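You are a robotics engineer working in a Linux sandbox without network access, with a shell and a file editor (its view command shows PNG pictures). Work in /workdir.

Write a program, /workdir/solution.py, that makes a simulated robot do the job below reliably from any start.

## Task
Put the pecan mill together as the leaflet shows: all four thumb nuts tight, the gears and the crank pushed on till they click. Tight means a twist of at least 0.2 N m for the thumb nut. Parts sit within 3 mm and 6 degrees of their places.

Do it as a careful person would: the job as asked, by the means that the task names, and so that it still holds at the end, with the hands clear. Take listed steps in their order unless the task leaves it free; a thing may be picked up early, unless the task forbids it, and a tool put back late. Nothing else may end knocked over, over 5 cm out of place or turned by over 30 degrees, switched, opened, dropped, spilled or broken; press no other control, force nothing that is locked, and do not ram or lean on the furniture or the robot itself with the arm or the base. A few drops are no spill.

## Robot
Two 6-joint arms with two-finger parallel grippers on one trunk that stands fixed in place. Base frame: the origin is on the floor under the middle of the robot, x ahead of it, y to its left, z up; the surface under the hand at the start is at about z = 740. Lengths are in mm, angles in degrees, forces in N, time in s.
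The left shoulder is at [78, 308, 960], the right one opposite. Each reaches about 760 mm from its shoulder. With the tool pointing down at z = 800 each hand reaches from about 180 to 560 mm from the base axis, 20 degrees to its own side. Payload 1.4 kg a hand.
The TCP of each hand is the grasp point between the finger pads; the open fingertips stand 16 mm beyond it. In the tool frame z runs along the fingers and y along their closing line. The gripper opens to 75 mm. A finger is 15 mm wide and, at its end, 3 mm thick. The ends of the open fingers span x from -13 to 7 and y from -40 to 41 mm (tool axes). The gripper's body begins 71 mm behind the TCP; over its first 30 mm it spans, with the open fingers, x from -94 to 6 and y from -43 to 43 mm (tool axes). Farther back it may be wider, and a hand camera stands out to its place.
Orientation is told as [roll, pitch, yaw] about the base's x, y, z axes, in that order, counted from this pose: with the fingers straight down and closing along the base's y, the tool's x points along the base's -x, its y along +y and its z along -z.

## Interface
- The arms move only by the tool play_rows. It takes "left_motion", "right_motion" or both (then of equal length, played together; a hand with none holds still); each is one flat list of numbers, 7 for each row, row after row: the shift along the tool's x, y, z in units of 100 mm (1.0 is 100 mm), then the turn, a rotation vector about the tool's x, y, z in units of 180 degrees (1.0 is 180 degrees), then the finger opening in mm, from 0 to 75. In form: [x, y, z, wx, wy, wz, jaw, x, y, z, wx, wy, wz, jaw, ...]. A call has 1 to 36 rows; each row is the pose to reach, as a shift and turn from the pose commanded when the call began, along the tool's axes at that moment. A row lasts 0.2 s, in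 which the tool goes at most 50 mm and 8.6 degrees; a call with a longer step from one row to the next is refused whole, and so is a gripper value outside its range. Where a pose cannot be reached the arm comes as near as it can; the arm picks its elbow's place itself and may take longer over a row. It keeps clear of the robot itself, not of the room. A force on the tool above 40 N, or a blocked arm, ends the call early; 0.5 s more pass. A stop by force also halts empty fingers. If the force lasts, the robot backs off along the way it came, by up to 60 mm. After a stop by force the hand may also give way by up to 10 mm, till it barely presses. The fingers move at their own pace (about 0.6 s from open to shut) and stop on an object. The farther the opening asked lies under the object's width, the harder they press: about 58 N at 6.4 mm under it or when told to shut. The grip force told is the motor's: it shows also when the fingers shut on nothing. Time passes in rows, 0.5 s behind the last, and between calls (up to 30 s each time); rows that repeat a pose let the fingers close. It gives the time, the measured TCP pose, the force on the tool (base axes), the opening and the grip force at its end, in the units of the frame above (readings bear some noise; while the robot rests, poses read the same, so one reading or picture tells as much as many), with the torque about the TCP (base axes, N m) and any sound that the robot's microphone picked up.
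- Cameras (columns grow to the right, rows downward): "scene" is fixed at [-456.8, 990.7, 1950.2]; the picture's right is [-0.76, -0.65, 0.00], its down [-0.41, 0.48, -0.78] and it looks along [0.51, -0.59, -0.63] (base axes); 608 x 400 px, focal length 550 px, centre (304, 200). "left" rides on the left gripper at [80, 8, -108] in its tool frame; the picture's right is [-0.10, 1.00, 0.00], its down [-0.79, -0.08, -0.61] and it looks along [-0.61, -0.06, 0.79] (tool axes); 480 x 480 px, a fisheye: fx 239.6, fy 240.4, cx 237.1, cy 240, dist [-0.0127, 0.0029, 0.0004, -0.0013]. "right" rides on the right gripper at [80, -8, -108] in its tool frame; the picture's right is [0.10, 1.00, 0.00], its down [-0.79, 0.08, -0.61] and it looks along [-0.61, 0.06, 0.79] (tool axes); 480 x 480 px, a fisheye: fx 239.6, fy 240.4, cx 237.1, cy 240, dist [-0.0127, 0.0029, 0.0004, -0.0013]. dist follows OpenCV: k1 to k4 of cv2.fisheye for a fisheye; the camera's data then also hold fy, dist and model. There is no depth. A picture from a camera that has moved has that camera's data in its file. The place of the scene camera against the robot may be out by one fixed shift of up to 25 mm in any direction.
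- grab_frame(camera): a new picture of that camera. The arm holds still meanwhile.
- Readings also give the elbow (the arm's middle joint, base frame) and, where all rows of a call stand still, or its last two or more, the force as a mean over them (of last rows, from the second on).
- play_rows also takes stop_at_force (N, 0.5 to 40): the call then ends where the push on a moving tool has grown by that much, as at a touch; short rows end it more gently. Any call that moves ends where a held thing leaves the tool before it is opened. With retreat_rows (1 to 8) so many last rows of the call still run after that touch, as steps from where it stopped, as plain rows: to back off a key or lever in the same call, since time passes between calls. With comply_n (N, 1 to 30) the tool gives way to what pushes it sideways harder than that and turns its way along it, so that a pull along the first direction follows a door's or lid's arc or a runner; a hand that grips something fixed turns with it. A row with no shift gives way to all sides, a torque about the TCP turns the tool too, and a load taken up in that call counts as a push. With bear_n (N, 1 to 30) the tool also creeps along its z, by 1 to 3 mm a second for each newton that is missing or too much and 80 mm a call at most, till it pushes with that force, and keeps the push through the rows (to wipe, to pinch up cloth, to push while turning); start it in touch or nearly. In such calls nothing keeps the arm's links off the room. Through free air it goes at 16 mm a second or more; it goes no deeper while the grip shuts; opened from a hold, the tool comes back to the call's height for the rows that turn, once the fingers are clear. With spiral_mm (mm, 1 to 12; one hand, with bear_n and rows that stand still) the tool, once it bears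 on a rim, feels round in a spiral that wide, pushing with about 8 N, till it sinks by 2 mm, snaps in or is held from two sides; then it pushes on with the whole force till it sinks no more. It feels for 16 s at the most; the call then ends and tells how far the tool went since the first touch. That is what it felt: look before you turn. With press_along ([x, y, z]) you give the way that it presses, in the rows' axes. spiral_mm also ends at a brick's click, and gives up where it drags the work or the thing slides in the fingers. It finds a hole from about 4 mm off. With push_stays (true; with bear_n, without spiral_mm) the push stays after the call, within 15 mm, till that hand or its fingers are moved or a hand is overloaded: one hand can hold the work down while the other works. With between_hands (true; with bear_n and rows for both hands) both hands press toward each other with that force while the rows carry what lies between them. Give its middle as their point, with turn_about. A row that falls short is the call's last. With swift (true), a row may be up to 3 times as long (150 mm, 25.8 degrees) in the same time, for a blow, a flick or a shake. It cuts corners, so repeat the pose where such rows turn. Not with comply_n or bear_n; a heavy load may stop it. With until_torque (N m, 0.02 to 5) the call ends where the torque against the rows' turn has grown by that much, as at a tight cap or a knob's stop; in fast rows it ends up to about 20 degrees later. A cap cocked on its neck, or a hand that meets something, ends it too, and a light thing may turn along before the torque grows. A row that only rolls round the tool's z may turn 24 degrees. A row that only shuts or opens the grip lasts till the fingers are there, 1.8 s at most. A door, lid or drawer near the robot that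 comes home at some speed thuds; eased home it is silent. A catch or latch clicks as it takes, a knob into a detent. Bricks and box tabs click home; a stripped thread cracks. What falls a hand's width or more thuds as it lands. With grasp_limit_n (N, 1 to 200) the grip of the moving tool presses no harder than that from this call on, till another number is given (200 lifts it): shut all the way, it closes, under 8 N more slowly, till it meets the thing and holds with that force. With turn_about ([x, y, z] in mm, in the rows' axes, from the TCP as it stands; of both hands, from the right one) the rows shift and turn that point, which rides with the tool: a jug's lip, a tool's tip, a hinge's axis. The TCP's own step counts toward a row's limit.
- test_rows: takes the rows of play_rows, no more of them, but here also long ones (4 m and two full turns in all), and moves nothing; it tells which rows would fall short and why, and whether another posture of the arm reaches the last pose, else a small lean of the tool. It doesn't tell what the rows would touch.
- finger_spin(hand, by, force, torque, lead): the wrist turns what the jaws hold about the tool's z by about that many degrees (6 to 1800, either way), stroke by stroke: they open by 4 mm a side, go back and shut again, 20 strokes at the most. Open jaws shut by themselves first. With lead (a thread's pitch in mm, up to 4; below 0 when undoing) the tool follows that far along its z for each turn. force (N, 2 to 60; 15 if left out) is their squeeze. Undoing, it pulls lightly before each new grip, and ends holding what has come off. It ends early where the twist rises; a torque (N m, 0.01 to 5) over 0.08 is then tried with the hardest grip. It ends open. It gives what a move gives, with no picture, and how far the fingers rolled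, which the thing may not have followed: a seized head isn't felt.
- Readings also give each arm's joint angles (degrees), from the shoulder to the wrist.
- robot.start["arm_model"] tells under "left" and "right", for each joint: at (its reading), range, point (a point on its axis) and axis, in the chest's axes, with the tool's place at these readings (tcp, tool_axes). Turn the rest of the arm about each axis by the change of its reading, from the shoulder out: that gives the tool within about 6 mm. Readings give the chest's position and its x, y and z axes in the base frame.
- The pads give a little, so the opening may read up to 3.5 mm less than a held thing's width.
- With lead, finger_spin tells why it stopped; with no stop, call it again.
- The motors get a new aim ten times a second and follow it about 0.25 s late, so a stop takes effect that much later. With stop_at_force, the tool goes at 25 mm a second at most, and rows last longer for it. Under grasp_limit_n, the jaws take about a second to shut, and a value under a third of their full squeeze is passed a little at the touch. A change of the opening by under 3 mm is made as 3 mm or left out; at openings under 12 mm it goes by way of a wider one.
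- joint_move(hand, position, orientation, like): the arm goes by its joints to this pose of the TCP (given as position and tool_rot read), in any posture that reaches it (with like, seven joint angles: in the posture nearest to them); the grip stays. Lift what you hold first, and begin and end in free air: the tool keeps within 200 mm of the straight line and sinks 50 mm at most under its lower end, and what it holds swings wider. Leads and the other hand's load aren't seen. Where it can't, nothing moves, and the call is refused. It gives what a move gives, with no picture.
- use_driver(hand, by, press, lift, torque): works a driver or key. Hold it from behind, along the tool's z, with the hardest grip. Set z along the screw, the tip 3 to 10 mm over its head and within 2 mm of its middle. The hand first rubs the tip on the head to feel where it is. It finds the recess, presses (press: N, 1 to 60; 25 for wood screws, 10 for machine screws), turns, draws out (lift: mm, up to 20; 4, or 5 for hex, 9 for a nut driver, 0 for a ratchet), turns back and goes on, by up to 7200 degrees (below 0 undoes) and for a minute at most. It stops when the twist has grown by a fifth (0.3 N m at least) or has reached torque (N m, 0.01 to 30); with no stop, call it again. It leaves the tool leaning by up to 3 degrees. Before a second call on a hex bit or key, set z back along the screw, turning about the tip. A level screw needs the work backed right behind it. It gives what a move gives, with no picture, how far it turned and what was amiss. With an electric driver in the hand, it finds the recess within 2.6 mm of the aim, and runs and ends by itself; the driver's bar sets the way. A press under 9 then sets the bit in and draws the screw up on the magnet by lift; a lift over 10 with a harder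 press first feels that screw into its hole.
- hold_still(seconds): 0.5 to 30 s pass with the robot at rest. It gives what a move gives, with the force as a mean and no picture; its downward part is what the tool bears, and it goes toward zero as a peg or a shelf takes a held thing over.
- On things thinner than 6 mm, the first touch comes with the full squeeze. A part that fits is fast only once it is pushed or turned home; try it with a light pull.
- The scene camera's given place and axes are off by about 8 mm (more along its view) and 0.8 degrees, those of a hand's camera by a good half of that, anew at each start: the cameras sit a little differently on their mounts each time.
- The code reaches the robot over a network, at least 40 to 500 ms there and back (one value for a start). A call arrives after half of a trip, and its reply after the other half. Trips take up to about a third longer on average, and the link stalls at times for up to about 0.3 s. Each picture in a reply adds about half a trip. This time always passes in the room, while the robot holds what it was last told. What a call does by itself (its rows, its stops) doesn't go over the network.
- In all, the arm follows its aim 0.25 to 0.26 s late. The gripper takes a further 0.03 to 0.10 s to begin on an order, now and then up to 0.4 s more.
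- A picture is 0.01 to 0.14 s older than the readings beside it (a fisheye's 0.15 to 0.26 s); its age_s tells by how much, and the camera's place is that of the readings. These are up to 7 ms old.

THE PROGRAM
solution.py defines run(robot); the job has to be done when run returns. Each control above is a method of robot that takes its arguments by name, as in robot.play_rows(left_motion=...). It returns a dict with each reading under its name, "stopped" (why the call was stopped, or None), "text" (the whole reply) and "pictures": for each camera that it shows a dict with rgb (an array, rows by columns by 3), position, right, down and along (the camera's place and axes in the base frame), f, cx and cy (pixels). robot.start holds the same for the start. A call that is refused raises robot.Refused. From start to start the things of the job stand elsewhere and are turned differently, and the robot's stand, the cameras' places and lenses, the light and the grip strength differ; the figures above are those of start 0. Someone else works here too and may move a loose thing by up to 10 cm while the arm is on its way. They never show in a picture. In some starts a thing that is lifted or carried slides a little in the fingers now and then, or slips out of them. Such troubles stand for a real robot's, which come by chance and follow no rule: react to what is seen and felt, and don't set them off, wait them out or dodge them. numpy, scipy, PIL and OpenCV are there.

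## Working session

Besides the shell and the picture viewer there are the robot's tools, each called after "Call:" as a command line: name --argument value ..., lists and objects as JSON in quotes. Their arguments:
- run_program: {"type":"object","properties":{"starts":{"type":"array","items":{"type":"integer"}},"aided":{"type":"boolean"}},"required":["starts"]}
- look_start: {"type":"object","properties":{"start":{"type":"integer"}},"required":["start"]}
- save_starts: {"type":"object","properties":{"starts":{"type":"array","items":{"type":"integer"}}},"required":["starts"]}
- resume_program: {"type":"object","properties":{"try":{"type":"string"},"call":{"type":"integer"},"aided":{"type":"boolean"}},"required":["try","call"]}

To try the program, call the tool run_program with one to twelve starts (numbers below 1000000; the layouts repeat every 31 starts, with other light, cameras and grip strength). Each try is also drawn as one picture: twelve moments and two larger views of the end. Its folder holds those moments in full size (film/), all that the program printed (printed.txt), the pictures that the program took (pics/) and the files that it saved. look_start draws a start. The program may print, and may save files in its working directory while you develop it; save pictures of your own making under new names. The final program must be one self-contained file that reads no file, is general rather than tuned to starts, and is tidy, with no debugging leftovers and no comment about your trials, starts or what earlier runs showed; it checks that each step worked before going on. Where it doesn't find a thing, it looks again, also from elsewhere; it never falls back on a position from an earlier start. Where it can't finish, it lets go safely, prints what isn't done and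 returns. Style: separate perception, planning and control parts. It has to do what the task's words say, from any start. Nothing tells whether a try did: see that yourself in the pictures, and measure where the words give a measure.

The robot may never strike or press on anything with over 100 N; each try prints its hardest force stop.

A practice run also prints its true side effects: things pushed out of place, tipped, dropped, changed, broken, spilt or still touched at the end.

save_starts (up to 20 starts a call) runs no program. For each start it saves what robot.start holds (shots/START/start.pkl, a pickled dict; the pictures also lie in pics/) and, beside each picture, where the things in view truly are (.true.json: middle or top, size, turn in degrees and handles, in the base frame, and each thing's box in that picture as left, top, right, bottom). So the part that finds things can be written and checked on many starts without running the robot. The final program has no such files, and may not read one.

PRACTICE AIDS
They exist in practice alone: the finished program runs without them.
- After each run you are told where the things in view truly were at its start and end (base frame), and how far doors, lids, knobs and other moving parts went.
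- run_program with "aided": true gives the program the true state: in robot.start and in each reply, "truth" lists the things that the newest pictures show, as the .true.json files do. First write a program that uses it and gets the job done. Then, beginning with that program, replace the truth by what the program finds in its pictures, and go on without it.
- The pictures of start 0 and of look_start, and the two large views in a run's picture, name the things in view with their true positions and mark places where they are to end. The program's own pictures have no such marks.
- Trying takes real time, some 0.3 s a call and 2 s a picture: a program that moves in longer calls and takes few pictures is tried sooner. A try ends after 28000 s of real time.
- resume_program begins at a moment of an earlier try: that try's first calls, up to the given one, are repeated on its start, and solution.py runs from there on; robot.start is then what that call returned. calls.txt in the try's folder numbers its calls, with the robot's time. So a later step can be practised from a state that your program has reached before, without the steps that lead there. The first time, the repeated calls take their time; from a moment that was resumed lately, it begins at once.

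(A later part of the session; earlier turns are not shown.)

View /workdir/runs/041_start139/film.png

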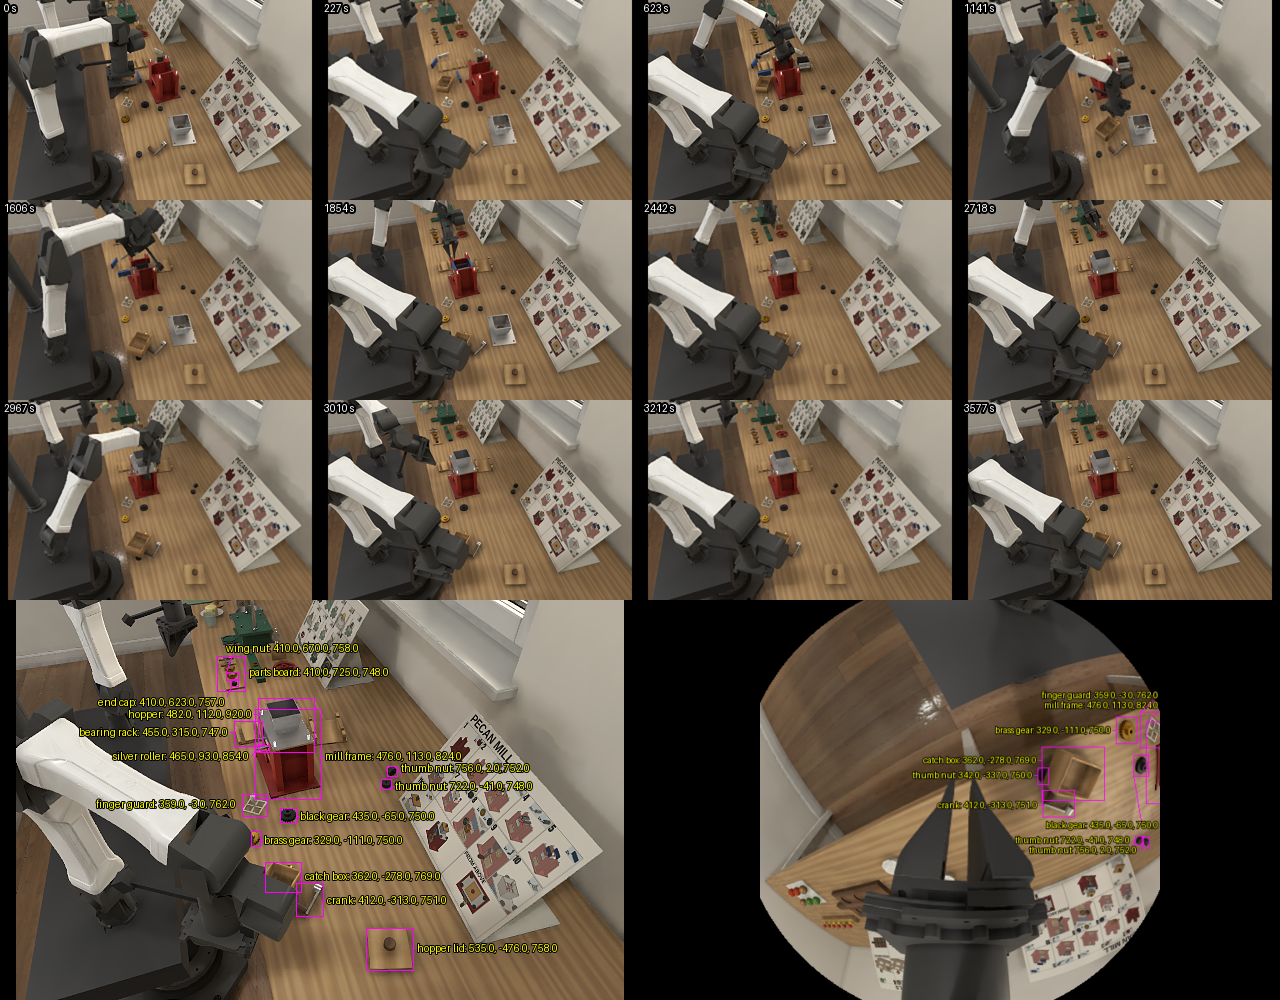

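```bash
cd /workdir; cat src/52_transfer.py
```

```text
# ---------------------------------------------------------------- planning: taking parts to their seats

Pick = namedtuple("Pick", "cost arm grip part place jaw")  # place: the part's, turned as the grip wants it
Put = namedtuple("Put", "cost hold place taker")  # taker: the other hand's pick, or None if the part is laid down
NO_PUT = Put(np.inf, None, None, None)
PICK_SLACK, SEAT_SLACK = 14, 5  # by how much the fingers open beyond a part's width
BRACE_JAW = 18


def before(seat, mill):
    """The robot and the mill, as it is when a seat's turn comes."""
    earlier = LEAFLET[:LEAFLET.index(seat)] if seat in LEAFLET else []
    return [(ROBOT, np.eye(4)), (FRAME, mill)] + [(other.kind.shape, mill @ other.place) for other in earlier]


def grip_strains(arm, grips, places, ways, slack, obstacles, wanted=True, least=1.0):
    """For each grip on a part and each place of the part, the strain of the way that goes with them."""
    strains = np.full((len(grips), len(places)), np.inf)
    tools, widths, _ = map(np.array, zip(*grips))
    for width in set(widths):
        some = np.flatnonzero((widths == width) & wanted)
        poses = (places @ tools[some, None]).reshape(-1, 4, 4)
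        found = np.full(len(poses), np.inf)
        reached = np.flatnonzero(leeway(arm.joints(poses)) > 0) if len(some) else []
        if len(reached):
            found[reached] = strain(arm, ways(poses[reached]), min(OPEN, width + slack), obstacles, least)
        strains[some] = found.reshape(len(some), len(places))
    return strains


def bench_strains(arm, grips, places, obstacles, wanted=True, least=1.0, slack=PICK_SLACK):
    def ways(tools):
        return np.concatenate([backed(tools, (0, 15, 35, 55)), shifted(tools, [40 * Z])], axis=1)

    return grip_strains(arm, grips, places, ways, slack, obstacles, wanted, least)


def braces(arm, mill, other, poses):
    """The poses at which a hand can hold the seated hopper, their strains, and their room from the other arm at some poses."""
    places = mill @ HOPPER_SEAT.place @ HOPPER.turns
    strains = bench_strains(arm, HOPPER.grips, places, before(HOPPER_SEAT, mill))
    tools = (places @ np.array([grip.tool for grip in HOPPER.grips])[:, None])[np.isfinite(strains)]
    a, b = [np.concatenate([carried(at, hand_balls(BRACE_JAW)[-26::2]), arm_balls(one.side, one.joints(at))], axis=1)
            for one, at in ((arm, tools), (other, poses))]
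    room = cdist(a.reshape(-1, 4)[:, :3], b.reshape(-1, 4)[:, :3]) - a.reshape(-1, 4)[:, 3:] - b.reshape(-1, 4)[:, 3]
    return tools, strains[np.isfinite(strains)], room.reshape(a.shape[:2] + b.shape[:2]).min(axis=(1, 3))


def plan_braces(arm, mill, other, pose_, aim):
    """Poses, in the mill's axes, at which a hand can steady the mill; first those far from the other arm and its aim."""
    tools, strains, room = braces(arm, mill, other, np.array([pose_, aim]))
    return [inv(mill) @ tools[k] for k in np.argsort(strains - np.fmin(room, 120).sum(axis=1) / 50) if room[k, 0] > 15]


def seat_strains(arm, grips, seat, mill, obstacles, wanted=True, least=1.0):
    steps = np.vstack([np.outer((0, 0.15, 0.3, 0.65), seat.lead * seat.out), seat.hover]) @ mill[:3, :3].T

    def ways(tools):
        return np.concatenate([shifted(tools, steps), backed(tools, (20, 50))], axis=1)

    strains = grip_strains(arm, grips, mill @ seat.stops, ways, SEAT_SLACK, obstacles, wanted, least)
    if seat in PRESS_SEATS:
        tools = (mill @ seat.stops @ np.array([grip.tool for grip in grips])[:, None])[np.isfinite(strains)]
        room = braces(Arm(-arm.side, arm.mount), mill, arm, tools)[2].max(axis=0, initial=0)
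        strains[np.isfinite(strains)] += np.maximum(75 - room, 0) / 25
    return strains


def grip_costs(kind):
    return np.array([grip.cost for grip in kind.grips])


def seat_costs(arms, seat, mill, obstacles):
    """For each arm and each grip, what it takes to bring a part into its seat."""
    return np.array([seat_strains(arm, seat.kind.grips, seat, mill, obstacles, seat.serving).min(axis=1)
                     for arm in arms]) + grip_costs(seat.kind)


def onward_costs(arms, seat, bench, *without):
    """The costs of seating a part as the bench is now, but for some loose parts."""
    costs = seat_costs(arms, seat, bench.mill, bench.obstacles(*without))
    for arm, spurned in bench.spurned:
        costs[arms.index(arm), [grip is spurned for grip in seat.kind.grips]] += 5
    return costs


def picks(arms, part, obstacles, onward=None):
    """The ways to pick a part up, the best first, given what each arm's grips cost from there on."""
    kind, found = part.kind, []
    places = part.place @ kind.turns
    tools = places @ np.array([grip.tool for grip in kind.grips])[:, None]
    shunned = sum(4 * (np.add(*gap(tool, tools)) < 22) for tool in part.tried)
    for arm, costs in zip(arms, [grip_costs(kind)] * len(arms) if onward is None else onward):
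        strains = bench_strains(arm, kind.grips, places, obstacles, np.isfinite(costs)) + costs[:, None] + shunned
        found += [Pick(row.min(), arm, grip, part, places[row.argmin()], min(OPEN, grip.width + PICK_SLACK))
                  for grip, row in zip(kind.grips, strains) if row.min() < np.inf]
    return sorted(found, key=lambda pick: pick.cost)


def headroom(kind, place, tool, jaw):
    """How far open fingers can sink from a pose before they touch a lying part or the bench; None if that is far."""
    drops = np.arange(-3, 12.5, 0.5)
    floor = apply(place, kind.shape.corners)[:, 2].min()
    free = clearance(carried(shifted(tool[None], np.outer(drops, -Z))[0], hand_balls(jaw)), [(kind.shape, place)], floor=floor)
    return drops[np.argmax(free < 0.2)] if free[0] > 0.2 > free.min() else None


def skewed_picks(arms, part, obstacles):
    """Picks for a part that no hand can meet squarely: the fingers come askew and turn it as they shut."""
    kind, found = part.kind, []
    around = obstacles + [(kind.shape, part.place)]
    for angle in range(12, kind.skew_limit + 1, 12):
        skews = np.array([shift(z=8) @ spin(axis, angle) @ shift(z=-8) for axis in circle(1, 0, 12)[:-1, [0, 2, 1]]])
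        for grip in kind.grips:
            places = (part.place @ kind.turns[:, None] @ grip.tool @ skews @ inv(grip.tool)).reshape(-1, 4, 4)
            for arm in arms:
                row = bench_strains(arm, [grip], places, around, slack=PICK_SLACK + 0.6 * angle)[0] + grip.cost + angle / 8
                if row.min() < np.inf:
                    found.append(Pick(row.min(), arm, grip, part, places[row.argmin()], min(OPEN, grip.width + PICK_SLACK + 0.6 * angle)))
        if len(found) > 3:
            break
    return sorted(found, key=lambda pick: pick.cost)


def any_picks(arms, part, obstacles):
    return some_of(picks(arms, part, obstacles) or skewed_picks(arms, part, obstacles))


def some_of(holds, count=24):
    """The best holds and an even choice of the others."""
    return holds[:count // 3] + holds[count // 3::len(holds) // (count - count // 3) + 1]


def resting_places(kind, room, near):
    """Free places for a part to lie in, spot by spot, from a point outward."""
    rests = [rest for rest in kind.rests if apply(rest.place, kind.shape.corners)[:, 2].min() < 10]
    turned = np.array([spin(Z, yaw) @ rest.place for rest in rests for yaw in np.arange(0, max(rest.period, 1), 20)])
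    outlines = carried(turned, kind.balls[::3])[..., :2]
    spots, rooms = CELLS[::3, ::3].reshape(-1, 2), room[::3, ::3].ravel()
    order = np.argsort(np.linalg.norm(spots - near, axis=1) - 2 * np.minimum(rooms, kind.shape.radius + 35))
    spots = spots[order[rooms[order] > 20]]
    while len(spots):
        spot, free = spots[0], room[cell_of(outlines + spots[0])].min(axis=1) > 16
        spots = spots[np.linalg.norm(spots - spot, axis=1) > 45 * free.any()]
        if free.any():
            yield shift(*spot, TABLE) @ turned[free]


def plan_rest(arms, kind, holds, onward, room, near, obstacles, least=1.0):
    """The best of some holds and a place to lay the part down in, from where there are many ways to take it on."""
    best = NO_PUT
    for count, places in enumerate(resting_places(kind, room, near)):
        alike = (places[:, None] @ kind.turns).reshape(-1, 4, 4)
        there = np.full((len(holds), len(alike)), np.inf)
        for arm in arms:
            own = [k for k, hold in enumerate(holds) if hold.arm is arm]
            if own:
                there[own] = bench_strains(arm, [holds[k].grip for k in own], alike, obstacles, least=least)
        there += np.array([hold.cost for hold in holds])[:, None]
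        reached = np.isfinite(there).any(axis=0).reshape(len(places), -1).any(axis=1).repeat(len(kind.turns))
        if reached.any():
            on = np.vstack([bench_strains(arm, kind.grips, alike[reached], obstacles, np.isfinite(costs)) + costs[:, None]
                            for arm, costs in zip(arms, onward)]).reshape(len(arms) * len(kind.grips), -1, len(kind.turns))
            costs = there[:, reached] - 0.5 * np.logaddexp.reduce(-2 * on, axis=(0, 2)).repeat(len(kind.turns))
            k, place = np.unravel_index(costs.argmin(), costs.shape)
            if costs[k, place] < best.cost:
                best = Put(costs[k, place], holds[k], alike[reached][place], None)
        if best.cost < 3 + count or count > 24:
            break
    return best


def offering_poses(arm):
    """Poses of a hand that holds a part out to the other one, above the mill."""
    tools = np.array([pose((x, y * arm.side, 1070), turn(Z, -yaw * arm.side) @ turn(Y, pitch) @ turn(Z, roll))
                      for x in (360, 440) for y in (-40, 40) for yaw in (0, 30, 60, 90)
                      for pitch in (70, 95, 120, 145) for roll in range(0, 360, 20)])
    return tools[leeway(arm.joints(tools)) > 8]


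def finger_sweep(tool, width, jaw):
    """A hand's balls as it holds a part at a pose, and as it comes or goes with its fingers open."""
    return np.array([carried(tool, hand_balls(width)), *carried(backed(tool[None], (0, 25, 55))[0], hand_balls(jaw))])


def plan_meeting(arms, kind, hold, onward, obstacles):
    """A place in the air where the other hand can take a held part with a grip that takes it on."""
    giver, taker = arms if hold.arm is arms[0] else arms[::-1]
    costs = onward[arms.index(taker)]
    ways = [(costs[k], kind.grips[k], turn_) for k in some_of([k for k in np.argsort(costs) if costs[k] < np.inf])
            for turn_ in kind.turns[::len(kind.turns) // 12 or 1]]
    giving = np.vstack(finger_sweep(hold.grip.tool, hold.grip.width, min(OPEN, hold.grip.width + 8)))
    offers, options = offering_poses(giver), []
    for cost, grip, turn_ in ways:
        jaw = min(OPEN, grip.width + PICK_SLACK)
        room = clearance(finger_sweep(turn_ @ grip.tool, grip.width, jaw), [(Balls(giving), np.eye(4))], floor=-np.inf).min()
        if room > 5:
            places = offers @ inv(hold.grip.tool) @ turn_
            free = leeway(taker.joints(backed(places @ grip.tool, (0, 55)))).min(axis=1)
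            options += [(cost + 12 / room + 20 / free[k], offers[k], grip, places[k], jaw) for k in np.argsort(-free)[:4] if free[k] > 6]
    for cost, offer, grip, place, jaw in sorted(options, key=lambda option: option[0])[:40]:
        body = arm_body(giver.side, giver.joints(offer), offer, hand_balls(OPEN)[-26:], 10)
        strains = (strain(giver, backed(offer[None], (0, 50)), OPEN, obstacles, 10)
                   + strain(taker, backed((place @ grip.tool)[None], (0, 25, 55)), jaw, obstacles + [body], 10))
        if strains[0] < np.inf:
            place_ = offer @ inv(hold.grip.tool)
            return Put(hold.cost + cost + strains[0], hold, place_, Pick(cost, taker, grip, Part(kind, place_), place, jaw))
    return NO_PUT


def relay_costs(arms, part, onward, obstacles):
    """For each arm and some of a part's grips, what it takes to hand the part over to a grip that takes it on."""
    kind, costs = part.kind, np.full(np.shape(onward), np.inf)
    for side, arm in enumerate(arms):
        for k in some_of(list(np.argsort(grip_costs(kind))), 15):
            costs[side, k] = plan_meeting(arms, kind, Pick(0, arm, kind.grips[k], part, None, 0), onward, obstacles).cost
    return costs


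def plan_regrasp(arms, bench, holds, onward, obstacles, least=1.0):
    """How to come from one of some holds to a grip that takes a part on: by way of the bench, or from hand to hand."""
    part = holds[0].part
    kind, near = part.kind, (part.place[:2, 3] + (380, 0)) / 2
    room = bench.room([part], kind is not BOX and BOX_SEAT not in bench.seated and footprint((LANE, bench.mill)))
    for relayed in (False, True):
        costs = relay_costs(arms, part, onward, obstacles) if relayed else onward
        best = NO_PUT if kind in ROLLERS else plan_rest(arms, kind, holds, costs, room, near, obstacles, least)
        for hold in some_of(holds, 9):
            if best.cost > 9 + 9 * relayed:
                best = min(best, plan_meeting(arms, kind, hold, costs, obstacles), key=lambda put: put.cost)
        if best.hold:
            return best
    return plan_rest(arms, kind, holds, np.minimum(onward, 20 + grip_costs(kind)), room, near, obstacles, least)


def plan_fetch(arms, bench, seat):
    """The pick that starts a part on its way to a seat, straight if that can be; None if there is none."""
    parts = [part for part in bench.loose if part.kind is seat.kind]
    onward = onward_costs(arms, seat, bench, *parts)
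    for clutter in (bench.clutter, []) if onward.min() < np.inf else ():
        straight = [pick for part in parts for pick in picks(arms, part, bench.obstacles(part) + clutter, onward)[:1]]
        if straight:
            return min(straight, key=lambda pick: pick.cost)
        for part in parts:
            holds = any_picks(arms, part, bench.obstacles(part) + clutter)
            put = plan_regrasp(arms, bench, holds, onward, bench.obstacles(part) + clutter) if holds else NO_PUT
            if put.hold and (put.taker or sum(gap(put.place, put.hold.place)) > 30):
                return put.hold
    return None


def find_blocker(arms, bench, seat):
    """A loose part without which the next one could be picked up and seated."""
    parts = [part for part in bench.loose if part.kind is seat.kind]
    spots = [part.place for part in parts] + [bench.mill @ shift(*seat.out * seat.lead) @ seat.place]
    for other in sorted(bench.loose, key=lambda other: min(gap(other.place, spot)[0] for spot in spots))[:len(parts) + 5]:
        if (seat_costs(arms, seat, bench.mill, bench.obstacles(other, *parts)).min() < np.inf
                and any(any_picks(arms, part, bench.obstacles(other, part)) for part in parts if part is not other)):
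            return other
    return None


Rake = namedtuple("Rake", "cost arm tool step")
RAKE_HOVER = 10


def summit(shape, place):
    """A spot on the top of a lying thing: near its middle, and rather toward the middle of the bench."""
    offsets = np.mgrid[-60:61:2, -60:61:2, 0:1].reshape(3, -1).T
    spots = np.r_[apply(place, shape.centre)[:2], apply(place, shape.corners)[:, 2].max()] + offsets
    ratings = np.linalg.norm(offsets, axis=1) + 0.8 * np.linalg.norm(spots[:, :2] - (420, 0), axis=1)
    return spots[np.argmin(ratings + 99 * (shape.depth(apply(inv(place), spots - 4 * Z)) > 0))]


def plan_rake(arms, bench, part):
    """A stroke of a shut hand that, pressing on a part's top, draws it to where it can be picked up; or None."""
    shape, obstacles = part.kind.shape, bench.obstacles(part)
    tools = np.array([pose(summit(shape, part.place), turn(Z, yaw)) @ shift(7, 0, 2) @ spin(Y, 90 + slope) @ spin(Z, roll) @ shift(z=-15.5)
                      for yaw in range(0, 360, 15) for slope in (22, 28, 36, 45, 55) for roll in range(0, 360, 90)])
    room, rakes = bench.room([part]), []
    for step in (length * turn(Z, angle) @ X for angle in range(0, 360, 30) for length in (45, 75)):
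        lane = room[footprint((shape, part.place), (shape, shift(*step) @ part.place))].min()
        ways = shifted(tools, [0 * Z, step / 2, step, step + 30 * Z])
        ways = np.concatenate([backed(shift(z=RAKE_HOVER) @ tools, (55, 0)), ways], axis=1)
        for arm in arms:
            costs = strain(arm, ways, 0, obstacles) + tools[:, :3, 2] @ (2 * unit(step) - 3 * Z) + 12 / (lane + 4)
            rakes.append(Rake(costs.min(), arm, tools[costs.argmin()], step))
    rakes = [rake for rake in sorted(rakes, key=lambda rake: rake.cost) if rake.cost < np.inf]
    for plan in (picks, any_picks):
        for rake in rakes[:12]:
            if plan(arms, Part(part.kind, shift(*0.7 * rake.step) @ part.place), obstacles):
                return rake
    return next(iter(rakes), None)


def best_stop(hold, seat, bench):
    """The place in its seat, in the mill's axes, that a part is brought to the most easily as it is held; or None."""
    if not seat.serves(hold.meant) or gap(hold.meant.tool, hold.grip.tool)[1] > 15 and seat in PRESS_SEATS:
        return None
    strains = seat_strains(hold.arm, [hold.grip], seat, bench.mill, bench.obstacles(), least=-2.5)[0]
    hanging = 1 - seat.stops[:, 2, 1] if seat.kind is CRANK else 0
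    return seat.stops[np.argmin(strains + hanging)] if strains.min() < np.inf else None


Sweep = namedtuple("Sweep", "rating arm tools entry")  # the hand comes down from above one of the poses
SWEEP_STEP, SWEEP_JAW, SWEEP_HOVER = 7.5, 34, 30


def plan_sweep(arms, seat, mill, obstacles):
    """The hand and its poses, in the mill's axes, for the best clockwise stroke on a nut that has come down."""
    best = Sweep(-np.inf, None, None, 0)
    turns = np.array([spin(Z, -angle) for angle in np.arange(0, 450, SWEEP_STEP)])
    for grip in [g for g in pinches((0, 0, 11), Y, 26, ((0, 0, 8.5),)) if g.tool[2, 2] < -0.7]:
        tools = seat.place @ turns @ grip.tool
        for arm in arms:
            strains, entries = [strain(arm, shifted(mill @ tools, np.outer(heights, Z)), SWEEP_JAW, obstacles, least)
                                for heights, least in (((0, 8), 2.0), ((18, SWEEP_HOVER), 0.0))]
            smooth, run = abs(np.diff(arm.joints(mill @ tools), axis=0, prepend=0)).max(axis=1) < 4 * SWEEP_STEP, 0
            for k in range(len(tools)):
                run = (run * smooth[k] + 1) * np.isfinite(strains[k])
                length = min(run, 12)
                first = k + 1 - (run + length) // 2
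                chosen = slice(first, first + length)
                if length > 3 and entries[chosen].min() < np.inf:
                    rating = np.log(length - 2) - 0.9 * np.arccos(-grip.tool[2, 2]) - 0.1 * strains[chosen].mean()
                    if rating > best.rating:
                        best = Sweep(rating, arm, tools[chosen], entries[chosen].argmin())
    return best
```

```bash
cd /workdir; for n in 132 133 134 136 138 140 141 142; do echo "== $n"; grep -E "^ *[0-9]+ +(insert (black gear|brass|crank)|braces|press|STOP)" runs/041_start$n/log.txt | awk '/braces|insert|STOP/{if(l)print l; l=""; print substr($0,1,90); next} {l=substr($0,1,130)} END{print l}' | grep -v "^$" | head -24; done
```

```text
== 132
 3000 insert black gear left z [0.9 -0.1 -0.5]
 3038   braces 6 short 1.2 
 3063   press 20 True [1.4 3.4 2.0] [-19.7 -1.9 0.2] [-3.9 -2.9 -5.2] heard: snap
 3113 insert brass gear right z [0.8 0.4 -0.4]
 3116   STOP right at [9.8 51.4 56.4 65.7 57.9 85.7] rows [10.1 60.0 54.9 66.7 57.7 85.7] 
 3558 insert crank right z [0.8 0.3 -0.4]
 3592   braces 12 short 9.0 
 3662   press 32 True [3.3 -1.3 3.2] [-29.7 -2.6 -1.8] [-8.3 -0.6 -5.7] 
 3760 insert crank right z [0.9 0.3 -0.4]
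 3795   braces 12 short 8.2 
 3865   press 32 True [3.6 -2.1 2.3] [-31.5 -2.5 -2.6] [-8.5 -0.7 -5.5] 
 3964 insert crank right z [0.9 0.3 -0.4]
 4005   braces 12 short -4.1 
 4027   press 16 True [3.1 -1.5 2.5] [-13.5 0.5 -0.8] [-6.2 0.2 -4.3] heard: snap
== 133
 2496   STOP right at [9.9 25.2 89.1 70.7 93.4 107.7] rows [10.3 25.8 88.9 70.6 91.0 109.8
 2538 insert black gear right z [0.9 0.1 -0.3]
 2603   braces 3 short 2.0 
 2621   press 12 True [-1.0 0.4 0.4] [-13.6 -0.8 -0.8] [-4.6 0.3 -5.1] 
 2622   STOP left at [41.4 35.2 79.1 22.5 55.2 -40.8] rows [43.0 40.4 83.3 37.6 54.3 -38.7
 2635   press 16 False [-0.9 0.4 0.8] [-18.3 -2.2 0.4] [0.4 0.2 1.1] heard: snap
 2641   STOP left at [-10.7 18.9 74.8 87.5 99.8 -22.0] rows [34.7 26.1 84.1 29.7 54.0 -42.
 2648 insert black gear right z [0.9 0.1 -0.3]
 2729   STOP right at [50.6 12.7 165.7 -61.2 129.3 29.9] rows [50.7 10.4 166.8 -61.4 128.8
 2747   STOP right at [41.0 -20.0 138.7 -30.4 137.6 26.5] rows [51.3 10.3 163.6 -62.7 129.
== 134
  968   STOP left at [37.3 24.1 64.9 18.7 109.6 43.1] rows [37.6 48.7 65.0 19.3 109.9 43.2
 1888   STOP left at [40.5 19.7 98.1 58.2 95.5 -113.0] rows [39.9 20.6 97.9 56.0 97.7 -113
 2259 insert black gear right z [-0.3 1.0 -0.1]
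 2291   braces 20 short -1.6 
 2311   press 16 True [-4.2 1.3 0.4] [8.0 -13.0 -4.0] [-0.2 0.1 -2.2] heard: snap
 2356 insert brass gear right z [-0.2 1.0 -0.0]
 2403   braces 20 short -1.0 
 2422   press 16 True [-6.5 3.4 4.2] [11.6 -11.1 -2.4] [-0.5 0.2 -2.8] heard: snap
 2509 insert crank right z [-0.1 1.0 -0.1]
 2539   braces 20 short -1.8 
 2558   press 16 True [-6.4 3.3 0.4] [12.7 -12.1 -1.4] [-0.5 0.3 -2.4] heard: snap
== 136
 3457 insert black gear left z [0.9 0.0 -0.5]
 3742 insert black gear left z [0.9 0.1 -0.5]
 3786   braces 4 short 6.0 
 3812   press 24 True [-0.8 -0.0 0.5] [-21.0 5.3 -0.8] [-7.4 2.2 -3.5] 
 3813   STOP left at [46.2 14.4 139.4 -19.1 135.3 -1.7] rows [44.4 13.1 134.3 -39.6 135.0 
 3831   STOP right at [47.1 44.5 53.9 49.6 83.7 -30.9] rows [47.5 45.8 55.8 51.5 82.4 -30.
 3832   STOP left at [45.4 14.6 139.1 -20.6 134.3 -2.4] rows [46.0 14.3 139.3 -19.7 135.2 
 3841   press 12 False [24.6 -9.4 26.2] [-8.7 6.9 -9.3] [2.5 -0.6 0.5] 
 3842   STOP left at [43.0 14.6 137.1 -29.3 133.3 -3.1] rows [44.1 14.1 135.7 -31.2 133.7 
 3895   STOP left at [1.9 46.3 133.2 -38.8 26.2 115.2] rows [-11.3 37.6 132.0 9.6 42.4 77.
 4377 insert crank right z [0.9 0.2 -0.4]
 4421   braces 14 short 4.7 
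 4484   press 32 True [5.1 -9.0 -1.2] [-28.2 6.9 0.2] [-7.0 3.7 -4.3] 
 4595 insert crank right z [0.8 0.3 -0.5]
 4627   braces 15 short 3.2 
 4685   press 32 True [5.5 -10.1 -1.8] [-29.7 6.5 1.1] [-6.6 3.8 -4.2] 
 4793 insert crank right z [0.9 0.2 -0.4]
== 138
 1490   STOP left at [36.6 25.4 90.8 40.2 67.3 -38.8] rows [36.2 26.0 90.2 43.5 69.2 -40.7
 2484 insert black gear right z [0.4 0.8 -0.4]
 2531   braces 13 short -0.9 
 2553   press 20 True [0.7 0.5 2.5] [-12.6 -13.0 -0.3] [-4.6 0.4 -3.9] heard: snap
 2600 insert brass gear right z [0.4 0.8 -0.4]
 2628   braces 13 short 2.3 
 2650   press 20 True [0.9 0.9 3.1] [-12.6 -12.7 -1.2] [-4.9 0.7 -4.3] heard: snap
 2688 insert crank right z [0.1 0.9 -0.3]
 2714   braces 13 short 3.2 
 2735   press 16 True [0.4 0.1 1.1] [-9.2 -10.4 -0.7] [-4.7 0.1 -3.9] heard: snap
== 140
 2647   STOP left at [22.6 48.2 50.9 78.2 90.2 61.9] rows [23.4 49.9 48.8 81.2 89.1 61.4] 
 2947   STOP right at [40.6 16.6 103.5 29.6 102.2 16.4] rows [39.9 17.4 102.8 33.6 101.9 2
 2993 insert black gear right z [0.9 -0.1 -0.4]
 3024   braces 14 short -0.7 
 3046   press 20 True [3.2 -5.7 0.1] [-15.1 9.6 -1.5] [-2.8 3.3 -3.9] heard: snap
 3099 insert brass gear right z [0.7 -0.4 -0.5]
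 3153   braces 9 short 0.1 
 3171   press 12 True [1.6 -1.2 0.0] [-9.4 5.2 -1.0] [-2.1 2.8 -3.6] 
 3172   STOP left at [28.1 34.1 72.4 63.9 78.3 89.2] rows [28.4 38.3 76.3 74.6 83.7 87.5] 
 3181   STOP left at [27.8 39.3 61.2 76.2 80.3 88.0] rows [26.6 28.5 63.9 74.0 77.6 87.4] 
 3186   STOP left at [26.9 35.5 60.2 84.5 80.3 86.7] rows [26.7 33.0 63.0 76.6 78.3 87.2] 
 3201   press 8 True [1.8 -1.5 0.9] [-6.2 2.6 -0.5] [-3.5 1.3 -3.2] 
 3202   STOP right at [60.1 45.9 77.8 59.2 149.0 88.0] rows [57.4 45.4 78.1 59.0 155.8 87.
 3211   press 8 False [-0.4 0.2 0.6] [-11.7 8.3 -1.2] [-0.1 -0.1 0.4] 
 3213   STOP right at [59.7 45.6 78.7 57.8 149.6 86.4] rows [56.9 45.4 78.2 58.2 156.2 86.
== 141
  733   STOP left at [0.9 3.7 129.1 -11.2 90.5 4.7] rows [0.9 15.9 128.6 -11.2 90.4 4.7] [
 1836   STOP left at [65.9 58.6 56.5 6.8 80.7 -5.4] rows [66.2 61.9 56.3 6.6 80.7 -5.4] [-
 3241   STOP left at [35.6 40.8 62.4 74.2 76.6 -84.5] rows [34.7 41.6 61.8 75.4 78.6 -84.9
 3498 insert black gear left z [0.9 0.1 -0.3]
 3556   braces 2 short -1.2 
 3575   press 12 True [-1.4 1.2 1.2] [-13.3 0.5 -0.1] [-4.6 -1.3 -5.0] 
 3576   STOP right at [42.9 39.1 73.5 24.6 62.6 -40.6] rows [44.6 44.6 77.9 40.2 61.1 -38.
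 3580   STOP right at [43.0 39.2 73.3 24.2 62.8 -40.7] rows [42.9 39.1 73.5 24.6 62.6 -40.
 3605   press 16 False [-1.4 1.1 1.0] [-13.9 0.1 0.9] [-0.3 0.2 0.5] 
 3727 insert black gear left z [0.9 0.4 -0.3]
 3761   braces 2 short -1.5 
 3783 insert black gear left z [0.8 0.4 -0.4]
 3805   braces 2 short -1.4 
 3827 insert black gear left z [0.9 0.4 -0.3]
 3849   braces 2 short -1.7 
 4007 insert black gear left z [0.9 0.4 -0.3]
 4039   braces 2 short -2.4 
 4061 insert black gear left z [0.9 0.4 -0.3]
 4084   braces 2 short -1.3 
 4174 insert brass gear left z [0.9 0.4 -0.3]
 4209   braces 2 short 2.1 
 4221   STOP right at [40.4 35.1 72.4 31.0 64.0 -39.5] rows [42.5 38.8 73.4 23.5 62.7 -40.
 4249   press 16 False [-0.9 1.1 0.6] [-14.7 1.1 -0.9] [-6.0 -6.8 -0.1] 
 4281   STOP left at [-8.9 13.3 124.5 63.3 66.0 47.9] rows [14.1 5.4 112.8 58.3 95.7 34.5]
== 142
 1124   STOP left at [52.5 28.6 128.0 3.2 53.9 -63.2] rows [52.9 29.6 128.3 4.2 54.9 -62.2
 1142   STOP left at [51.6 33.0 118.7 20.8 51.2 -83.2] rows [51.9 34.2 119.6 20.8 51.9 -83
 1430   STOP left at [8.8 50.3 49.6 75.2 49.1 -88.9] rows [8.4 52.0 47.2 78.3 52.1 -90.4] 
 1770   STOP right at [35.9 45.6 62.2 33.6 104.0 19.2] rows [35.8 45.0 62.1 37.0 103.6 19.
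 2424   STOP left at [39.6 47.4 49.5 72.4 80.4 -59.3] rows [38.8 49.0 48.0 78.3 80.9 -81.4
 2898 insert black gear right z [0.9 0.4 -0.4]
 2941   braces 13 short -1.0 
 2964   press 20 True [5.4 -4.1 2.1] [-17.5 0.2 -1.9] [-3.8 -1.1 -2.5] heard: snap
 3011 insert brass gear right z [0.9 0.2 -0.4]
 3046   braces 13 short 1.0 
 3069   press 20 True [4.9 -5.9 0.9] [-18.4 -1.0 -2.0] [-4.2 -1.2 -3.1] heard: snap
 3141 insert crank right z [0.8 0.5 -0.4]
 3178   braces 13 short -1.2 
 3198   press 16 True [4.9 -4.3 1.5] [-12.5 1.0 -2.6] [-4.0 -1.2 -3.0] heard: snap
```

```bash
cd /workdir; cat src/45_kit.py src/48_bench.py
```

```text
# ---------------------------------------------------------------- planning: how parts are held and where they go

Grip = namedtuple("Grip", "tool width cost")
Rest = namedtuple("Rest", "place period")  # a part's place over a spot of the bench, and the turn that leaves it alike
SPINS = np.array([spin(Z, a) for a in range(0, 360, 15)])
FINGER_PADS = ((-3, 0, 0), (-1, 0, 8))


def carried(poses, balls):
    """The balls at each of the poses."""
    centres = balls[:, :3] @ poses[..., :3, :3].swapaxes(-1, -2) + poses[..., None, :3, 3]
    return np.concatenate([centres, np.broadcast_to(balls[:, 3:], centres.shape[:-1] + (1,))], axis=-1)


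def pinches(spot, closing, width, pads=FINGER_PADS, cost=0.0, either_way=False):
    """Grips with the pads on a spot of a part, closing along an axis, the fingers coming from all round it."""
    y = unit(closing)
    x = unit(np.cross(y, Z if abs(y[2]) < 0.9 else X))
    base = pose(spot, np.c_[x, y, np.cross(x, y)])
    return [Grip(base @ spin(Z, flip) @ spin(Y, angle) @ shift(*np.negative(pad)), width, cost + pad[2] / 16)
            for flip in ((0, 180) if either_way else (0,)) for angle in range(0, 360, 10) for pad in pads]


class Kind:
    """A kind of part: its shape, the turns that leave it alike, the ways that it can lie, and the grips that it allows."""

    def __init__(self, name, pieces, turns, rests, grips, pass_mark, weight, pitch=2.0, lift=0.3, skew_limit=12, margin=0.3, tips=()):
        self.name, self.shape, self.turns, self.rests = name, Shape(pieces, pitch), np.array(turns), rests
        self.tumbles = [self._tipped(angle) for angle in tips]  # the ways that it may lie after a fall
        self.pass_mark, self.weight, self.lift, self.skew_limit = pass_mark, weight, lift, skew_limit
        self.small = self.shape.radius < 30  # too small for a picture to tell its distance and its lean
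        skin = Shape(pieces, 7.0).outline(1e4 * unit((1, 2, 3)))[0]
        self.balls = np.c_[skin, np.full(len(skin), 1.5)]
        self.grips = [grip for grip in grips if self._clears(grip, margin)]
        lying = carried(rests[0].place @ np.array([g.tool for g in self.grips]), hand_balls(40))
        self.handy = (lying[..., 2] - lying[..., 3]).min(axis=1) > 1.5  # the grips that the bench top leaves room for

    def _tipped(self, angle):
        place = spin(X, angle) @ shift(*-self.shape.centre)
        return Rest(shift(z=-apply(place, self.shape.corners)[:, 2].min()) @ place, 360 * (angle < 180))

    def _clears(self, grip, margin):
        """True if the open fingers come to a grip without touching the part."""
        ways = (carried(grip.tool @ shift(z=-back), hand_balls(grip.width + 6)) for back in (0, 7, 14, 21, 28, 36))
        return all(np.min(self.shape.depth(balls[:, :3]) - balls[:, 3]) > margin for balls in ways)


@lru_cache(maxsize=None)
def hand_balls(jaw):
    """Balls (x, y, z, radius; tool axes) that fill the fingers, the gripper's body and its camera."""
    balls = []
    sections = np.array(FINGER[::-1])
    for z in (14, 11, 7, 3, -1, -5, -10, -15, -21, -28, -36, -46, -58):
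        back, front, thick = [np.interp(z, sections[:, 0], sections[:, k]) for k in (1, 2, 3)]
        for x in np.linspace(back + thick / 2, front - thick / 2, 5):
            balls += [(x, side * (jaw + thick) / 2, z, thick / 2) for side in SIGNS]
    balls += [(x, y, -82, 17) for x in (-82, -56, -30, -5) for y in (-32, -11, 11, 32)]
    balls += [(-44, 0, z, 38) for z in (-110, -135, -166)] + [(x, 0, -110, 13) for x in (5, 20, 35, 50, 65)]
    return np.array(balls + [(80, y, -108, 22) for y in (-8, 8)])


def bearing_kind(paint, height, notched_on_top):
    grips = [g for x, cost in ((0, 0), (-8, 0.3), (8, 0.3), (-32, 2), (32, 2))
             for g in pinches((x, 0, height - 7), Y, 10, ((-3, 0, 8),), cost)]
    grips += [g for x in (-32, 32) for g in pinches((x, 0, height / 2), Z, height, ((0, 0, 12),), 2, True)]
    rests = [Rest(shift(), 180), Rest(shift(y=height / 2, z=5) @ LEVEL, 360)]
    return Kind(f"{paint} bearing", bearing_pieces(paint, height, notched_on_top), SPINS[::12], rests, grips, 0.76, 0.2,
                lift=3, skew_limit=48)


def roller_kind(name, paint, crank_end):
    ends = [Grip(pose((dx, 0, 23.5), np.diag([-1, 1, -1])) @ spin(Z, flip), 65, 0) for flip in (0, 180) for dx in (-3, 0, 3)]
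    return Kind(name, roller_pieces(paint, crank_end), [spin(Y, a) for a in range(0, 360, 6)],
                [Rest(shift(z=z), 360) for z in (29, 18)], ends + pinches((0, 0, 0), X, 36, ((-3, 0, 2),), 1), 0.63, 3.0, lift=4)


def hopper_kind():
    wall = pinches((0, -35.5, 48), (0, 0.984, 0.179), 3.2, ((-3, 0, 2),), either_way=True)
    grips = wall + [g._replace(tool=spin(Z, 90) @ g.tool) for g in wall]
    return Kind("hopper", hopper_pieces(), SPINS[::12], [Rest(shift(), 180)], grips, 0.7, 3.4, pitch=3)


def box_kind():
    spots = [((i * 33.9, y, 34), X, cost) for i in SIGNS for y, cost in ((-22, 0), (38, 0.5))]
    spots += [((i * 17, y, 35), Y, cost) for i in SIGNS for y, cost in ((-39.4, 0.5), (56.4, 1))]
    grips = [g for spot, closing, cost in spots for g in pinches(spot, closing, 3.2, ((-3, 0, 3),), cost, True)]
    return Kind("catch box", box_pieces(), SPINS[:1], [Rest(shift(), 360)], grips, 0.64, 0.8, pitch=3, margin=2.5)


def pushed_box_kind():
    """The catch box with, for grips, the poses in which open fingers touch its front on both sides of the knob, or shut ones the knob."""
    both = [(g, -41, 47) for a in (-25, 0, 25) for g in pinches((0, 0, 18), turn(Y, a) @ X, 36, ((0, 0, 15),), abs(a) / 80, True)]
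    shut = [(g, -58.3, 31) for a in range(0, 180, 30) for g in pinches((0, 0, 19), turn(Y, a) @ X, -4, ((0, 0, 15),), 1.2, True)]
    shut += [(g._replace(tool=spin(X, a) @ g.tool), -58.3, 31) for a in (20, 30)
             for g in pinches((0, 0, 19), Y, -4, ((0, 0, 15),), 1.2, True) if g.tool[2, 2] < -0.7]
    pushes = []
    for grip, front, height in both + shut:
        if grip.tool[1, 2] > 0.3 and grip.tool[2, 2] < 0:
            balls = carried(grip.tool, hand_balls(grip.width + 6))
            reach = (balls[:, 1] + balls[:, 3])[balls[:, 2] < height].max()
            pushes.append(Grip(shift(y=front - 0.5 - reach) @ grip.tool, grip.width, grip.cost - 15 / 16))
    return Kind("catch box", box_pieces(), SPINS[:1], [Rest(shift(), 360)], pushes, 0.64, 0.0, pitch=3)


def head_on(grip, degrees=31):
    """True for a grip on a hub that can push hard along the hub's axis."""
    return grip.tool[2, 2] < -np.cos(np.radians(degrees)) and np.hypot(*grip.tool[:2, 3]) < 12


def gear_kind(paint, weight):
    grips = [g for g in pinches((0, 0, 16), Y, 20, ((-1, 0, 9), (0, 0, 11), (0, 0, 13))) if head_on(g)]
    grips += [g for g in pinches((0, 0, 4.5), Y, 42, ((0, 0, 10),), 2) if g.tool[2, 2] > 0.1]
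    return Kind(f"{paint} gear", gear_pieces(paint), SPINS, [Rest(shift(), 0)], grips, 0.72, weight, tips=(90, 134, 180))


def crank_kind():
    rests = [Rest(shift(y=30, z=12.3) @ spin(X, 2.8) @ spin(Y, 85 * i) @ shift(z=-20), 360) for i in SIGNS] + [Rest(shift(y=30), 360)]
    grips = [g._replace(cost=g.cost + 2 + 2 * g.tool[2, 2]) for a in range(0, 180, 45) for z in (13, 15)
             for g in pinches((0, 0, z), turn(Z, a) @ Y, 21, ((0, 0, 10),), (z - 13) / 4, True) if head_on(g, 95)]
    grips += pinches((0, -31, 2.5), Z, 4, ((0, 0, 10),), 1, True)
    return Kind("crank", crank_pieces(), SPINS[:1], rests, grips, 0.76, 0.8, margin=1.5)


def frame_kind():
    webs = [g for i in SIGNS for y in (-20, -10, 0, 10, 20) for z in (112, 124, 137)
            for g in pinches((47 * i, y, z), X, 6, ((-3, 0, 0),), (abs(y) + z - 112) / 40, True)]
    walls = [g for x, y in STUDS for z in (115, 135) for g in pinches((x, y, z), Y, 18, ((-3, 0, 0),), 1.5, True)]
    return Kind("mill frame", frame_pieces(), SPINS[:1], [Rest(shift(), 360)], webs + walls, 0.5, 25.0, pitch=4)


def knob_grips(height, width):
    return [g for a in (0, 30, 60) for g in pinches((0, 0, height), turn(Z, a) @ Y, width)]


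def guard_kind():
    grips = knob_grips(37, 13.6) + [g for g in pinches((0, 21, 2), Z, 4, ((0, 0, 9),), 2, True) if g.tool[1, 2] < -0.6]
    return Kind("finger guard", guard_pieces(), SPINS[::6], [Rest(shift(), 90)], grips, 0.76, 0.3, tips=(114,))


def nut_kind():
    grips = pinches((0, 0, 11), Y, 26, ((0, 0, 7), (0, 0, 10)))
    grips += [g for g in pinches((0, 0, 11), Y, 26, ((0, 0, 12),), 1) if g.tool[2, 2] > 0.5]
    return Kind("thumb nut", nut_pieces(), SPINS, [Rest(shift(), 0)], grips, 0.97, 0.1, tips=(35, 90, 180))


MILL, BOX, HOPPER, CRANK = frame_kind(), box_kind(), hopper_kind(), crank_kind()
WHITE, BLUE = bearing_kind("white", 25, True), bearing_kind("blue", 34.5, False)
BLACK_ROLLER, SILVER_ROLLER = roller_kind("black roller", "black", False), roller_kind("silver roller", "silver", True)
ROLLERS = BLACK_ROLLER, SILVER_ROLLER
BLACK_GEAR, BRASS_GEAR = gear_kind("black", 0.3), gear_kind("brass", 1.0)
GUARD, NUT = guard_kind(), nut_kind()
LID = Kind("hopper lid", lid_pieces(), SPINS[::6], [Rest(shift(), 90)], knob_grips(31, 24), 0.76, 0.3)
KIT = {BLUE: 2, BRASS_GEAR: 1, BLACK_GEAR: 1, HOPPER: 1, LID: 1, BLACK_ROLLER: 1, SILVER_ROLLER: 1, CRANK: 1, GUARD: 1, NUT: 4,
       BOX: 1, WHITE: 2}  # those that are easiest to tell come first
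PLAY = {BOX: 8.0, WHITE: 7.0, BLUE: 7.0, HOPPER: 6.0, NUT: 4.5, BLACK_GEAR: 9.0, BRASS_GEAR: 9.0, CRANK: 9.0}  # mm short, yet in


class Seat:
    """A part's place in the mill's axes, the way that it comes from (up to where it is free), how far short of its
    place it stops before it is screwed or pressed home, the grips that serve, and by how much it must come from above."""

    def __init__(self, kind, place, lead, short=0.0, serves=lambda grip: True, rise=0.0):
        self.kind, self.place, self.out, self.lead = kind, place, unit(lead), np.linalg.norm(lead) - short
        self.hover = (self.lead + 12) * self.out + rise * Z  # where the hand takes aim
        self.serves, self.serving = serves, np.array([serves(grip) for grip in kind.grips])
        self.play = PLAY.get(kind, 3.5)
        self.twist = 9.0 if kind in (BLACK_GEAR, BRASS_GEAR) else 1.5  # degrees, to and fro, where it catches
        self.stops = shift(*short * self.out) @ place @ (SPINS if kind is CRANK else kind.turns)


BOX_START = Seat(BOX, shift(0, -66, 7.5), -52 * Y, rise=16)
BOX_SEAT = Seat(BOX, shift(0, -22.3, 8), -47 * Y)
BOX_PUSH = Seat(pushed_box_kind(), BOX_SEAT.place, -52 * Y)
WHITE_SEATS = [Seat(WHITE, shift(0, y, SILL), 68 * Z) for y in (SLOT_Y, -SLOT_Y)]
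ROLLER_SEATS = [Seat(kind, shift(x, 0, AXLE_Z), 45 * Z) for kind, x in zip(ROLLERS, (-AXLE_X, AXLE_X))]
BLUE_SEATS = [Seat(BLUE, shift(0, y, AXLE_Z), 43 * Z) for y in (SLOT_Y, -SLOT_Y)]
HOPPER_SEAT = Seat(HOPPER, shift(z=TOP), 28 * Z)
NUT_SEATS = [Seat(NUT, shift(x, y, TOP + PLATE + 1), 24 * Z, 7) for x, y in STUDS]
PRESS_SEATS = [Seat(BLACK_GEAR, shift(-AXLE_X, -55, AXLE_Z) @ LEVEL, -26 * Y, 3, head_on),
               Seat(BRASS_GEAR, shift(AXLE_X, -55, AXLE_Z) @ LEVEL, -43 * Y, 3, head_on),
               Seat(CRANK, shift(AXLE_X, -75, AXLE_Z) @ LEVEL, -24 * Y, 3, lambda grip: head_on(grip, 75))]
GUARD_SEAT = Seat(GUARD, shift(z=157), 61 * Z)
LID_SEAT = Seat(LID, shift(z=202), 20 * Z)
LEAFLET = [BOX_SEAT, *WHITE_SEATS, *ROLLER_SEATS, *BLUE_SEATS, HOPPER_SEAT, *NUT_SEATS, *PRESS_SEATS, GUARD_SEAT, LID_SEAT]
# ---------------------------------------------------------------- planning: what is known of the bench

CELLS = bench_grid(CELL)[:, :, 0, :2]


def cell_of(points):
    index = np.round((points[..., :2] - CELLS[0, 0]) / CELL).astype(int)
    return tuple(np.clip(index[..., k], 0, CELLS.shape[k] - 1) for k in (0, 1))


def footprint(*things):
    """The cells within the convex outline of shapes at their places."""
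    rows, columns = cell_of(np.vstack([apply(place, shape.corners) for shape, place in things]))
    return cv2.fillConvexPoly(np.zeros(CELLS.shape[:2], np.uint8), cv2.convexHull(np.int32(np.c_[columns, rows])), 1) > 0


def opened(cells, size):
    return cv2.morphologyEx(np.uint8(cells), cv2.MORPH_OPEN, np.ones((size, size))) > 0


class Clutter:
    """Whatever else stands on the bench, as an obstacle. Wide things are taken to rise away from the robot."""

    def __init__(self, covered):
        height = np.float32(opened(covered, 9))[::2, ::2]
        for row in range(1, len(height)):
            height[row] *= min(1, row) * np.minimum(height[row - 1] + 4 * CELL, 270)
        levels = np.arange(1, 330, 2 * CELL)
        self.distance = np.float16(2 * CELL * distance_transform_edt(height[..., None] < levels) - CELL)
        self.corners = np.array([[*CELLS[0, 0], TABLE], [*CELLS[-1, -1], TABLE + 270]])

    def depth(self, points):
        rows, columns = cell_of(points)
        levels = np.clip(np.round((points[:, 2] - TABLE) / (2 * CELL)).astype(int), 0, self.distance.shape[2] - 1)
        return self.distance[rows // 2, columns // 2, levels]


def grounded(kind, place):
    """A measured place of a part, raised if it has the part sunk in the bench."""
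    return shift(z=max(0.0, TABLE - apply(place, kind.shape.corners)[:, 2].min())) @ place


class Part:
    def __init__(self, kind, place):
        self.kind, self.place = kind, grounded(kind, place)
        self.tried = []  # tool poses at which it has not been taken well
        self.put_back = 0  # how often it has been laid down again for want of a sure hold

    @property
    def doubt(self):
        return bench_doubt(self.place, 6, self.kind.lift, 4)


class Bench:
    """The mill's place, the places of its seated parts in its axes, the loose parts, and what else takes up room."""

    def __init__(self, mill):
        self.mill, self.seated, self.turned, self.loose, self.cradles = mill, {}, {}, [], []
        self.fixed, self.shunned = [], []  # parts that cannot be moved aside, and places of the mill that have not served
        self.spurned, self.handled = [], set()  # arms and grips that have not served, and kinds that may have fallen
        self.covered, self.top, self.clutter = np.zeros(CELLS.shape[:2], bool), np.zeros(CELLS.shape[:2], bool), []

    def add(self, kind, place):
        self.loose.append(Part(kind, place))
        if kind in ROLLERS and place[2, 3] > TABLE + 23.5:
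            self.cradles.append((CRADLE, flat_pose(*place[:2, 3], heading(place[:3, 1]) - 90, place[2, 3])))
            self.match_rollers()

    def match_rollers(self):
        """Rollers that share a cradle point the same way, which the silver one's long shaft shows best."""
        pair = [part for kind in ROLLERS for part in self.loose if part.kind is kind and part.place[2, 3] > TABLE + 23.5]
        if len(pair) == 2 and pair[0].place[:3, 1] @ pair[1].place[:3, 1] < -0.9:
            pair[0].place = pair[0].place @ spin(Z, 180)

    def lacking(self, *held):
        """How many parts of each kind are not accounted for."""
        known = [thing.kind for thing in [*self.loose, *self.seated, *held]]
        return {kind: count - known.count(kind) for kind, count in KIT.items() if count > known.count(kind)}

    def things(self, *without):
        """Shapes with their places, but for some loose parts or seats."""
        return ([(FRAME, self.mill)] + self.cradles
                + [(seat.kind.shape, self.mill @ place) for seat, place in self.seated.items() if seat not in without]
                + [(part.kind.shape, part.place) for part in self.loose if part not in without])

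    def obstacles(self, *without):
        return [(ROBOT, np.eye(4))] + self.things(*without)

    def chart(self, bare):
        """Takes note of the cells that do not look bare. Between and behind the known things there surely is bench."""
        things = self.things()
        self.top |= footprint(*things, *[(shape, shift(150, 100 * i) @ place) for shape, place in things for i in SIGNS])
        self.covered = opened(~bare, 2)
        self.clutter = [(Clutter(self.covered & ~footprint(*things)), np.eye(4))]

    def room(self, without=(), kept_free=False):
        """For each cell the distance to the nearest thing; the bench is taken to end just beyond its sure part."""
        taken = self.covered | kept_free | (distance_transform_edt(~self.top) > 12 / CELL)
        for thing in self.things(*without):
            taken |= footprint(thing)
        return CELL * distance_transform_edt(~taken)
```

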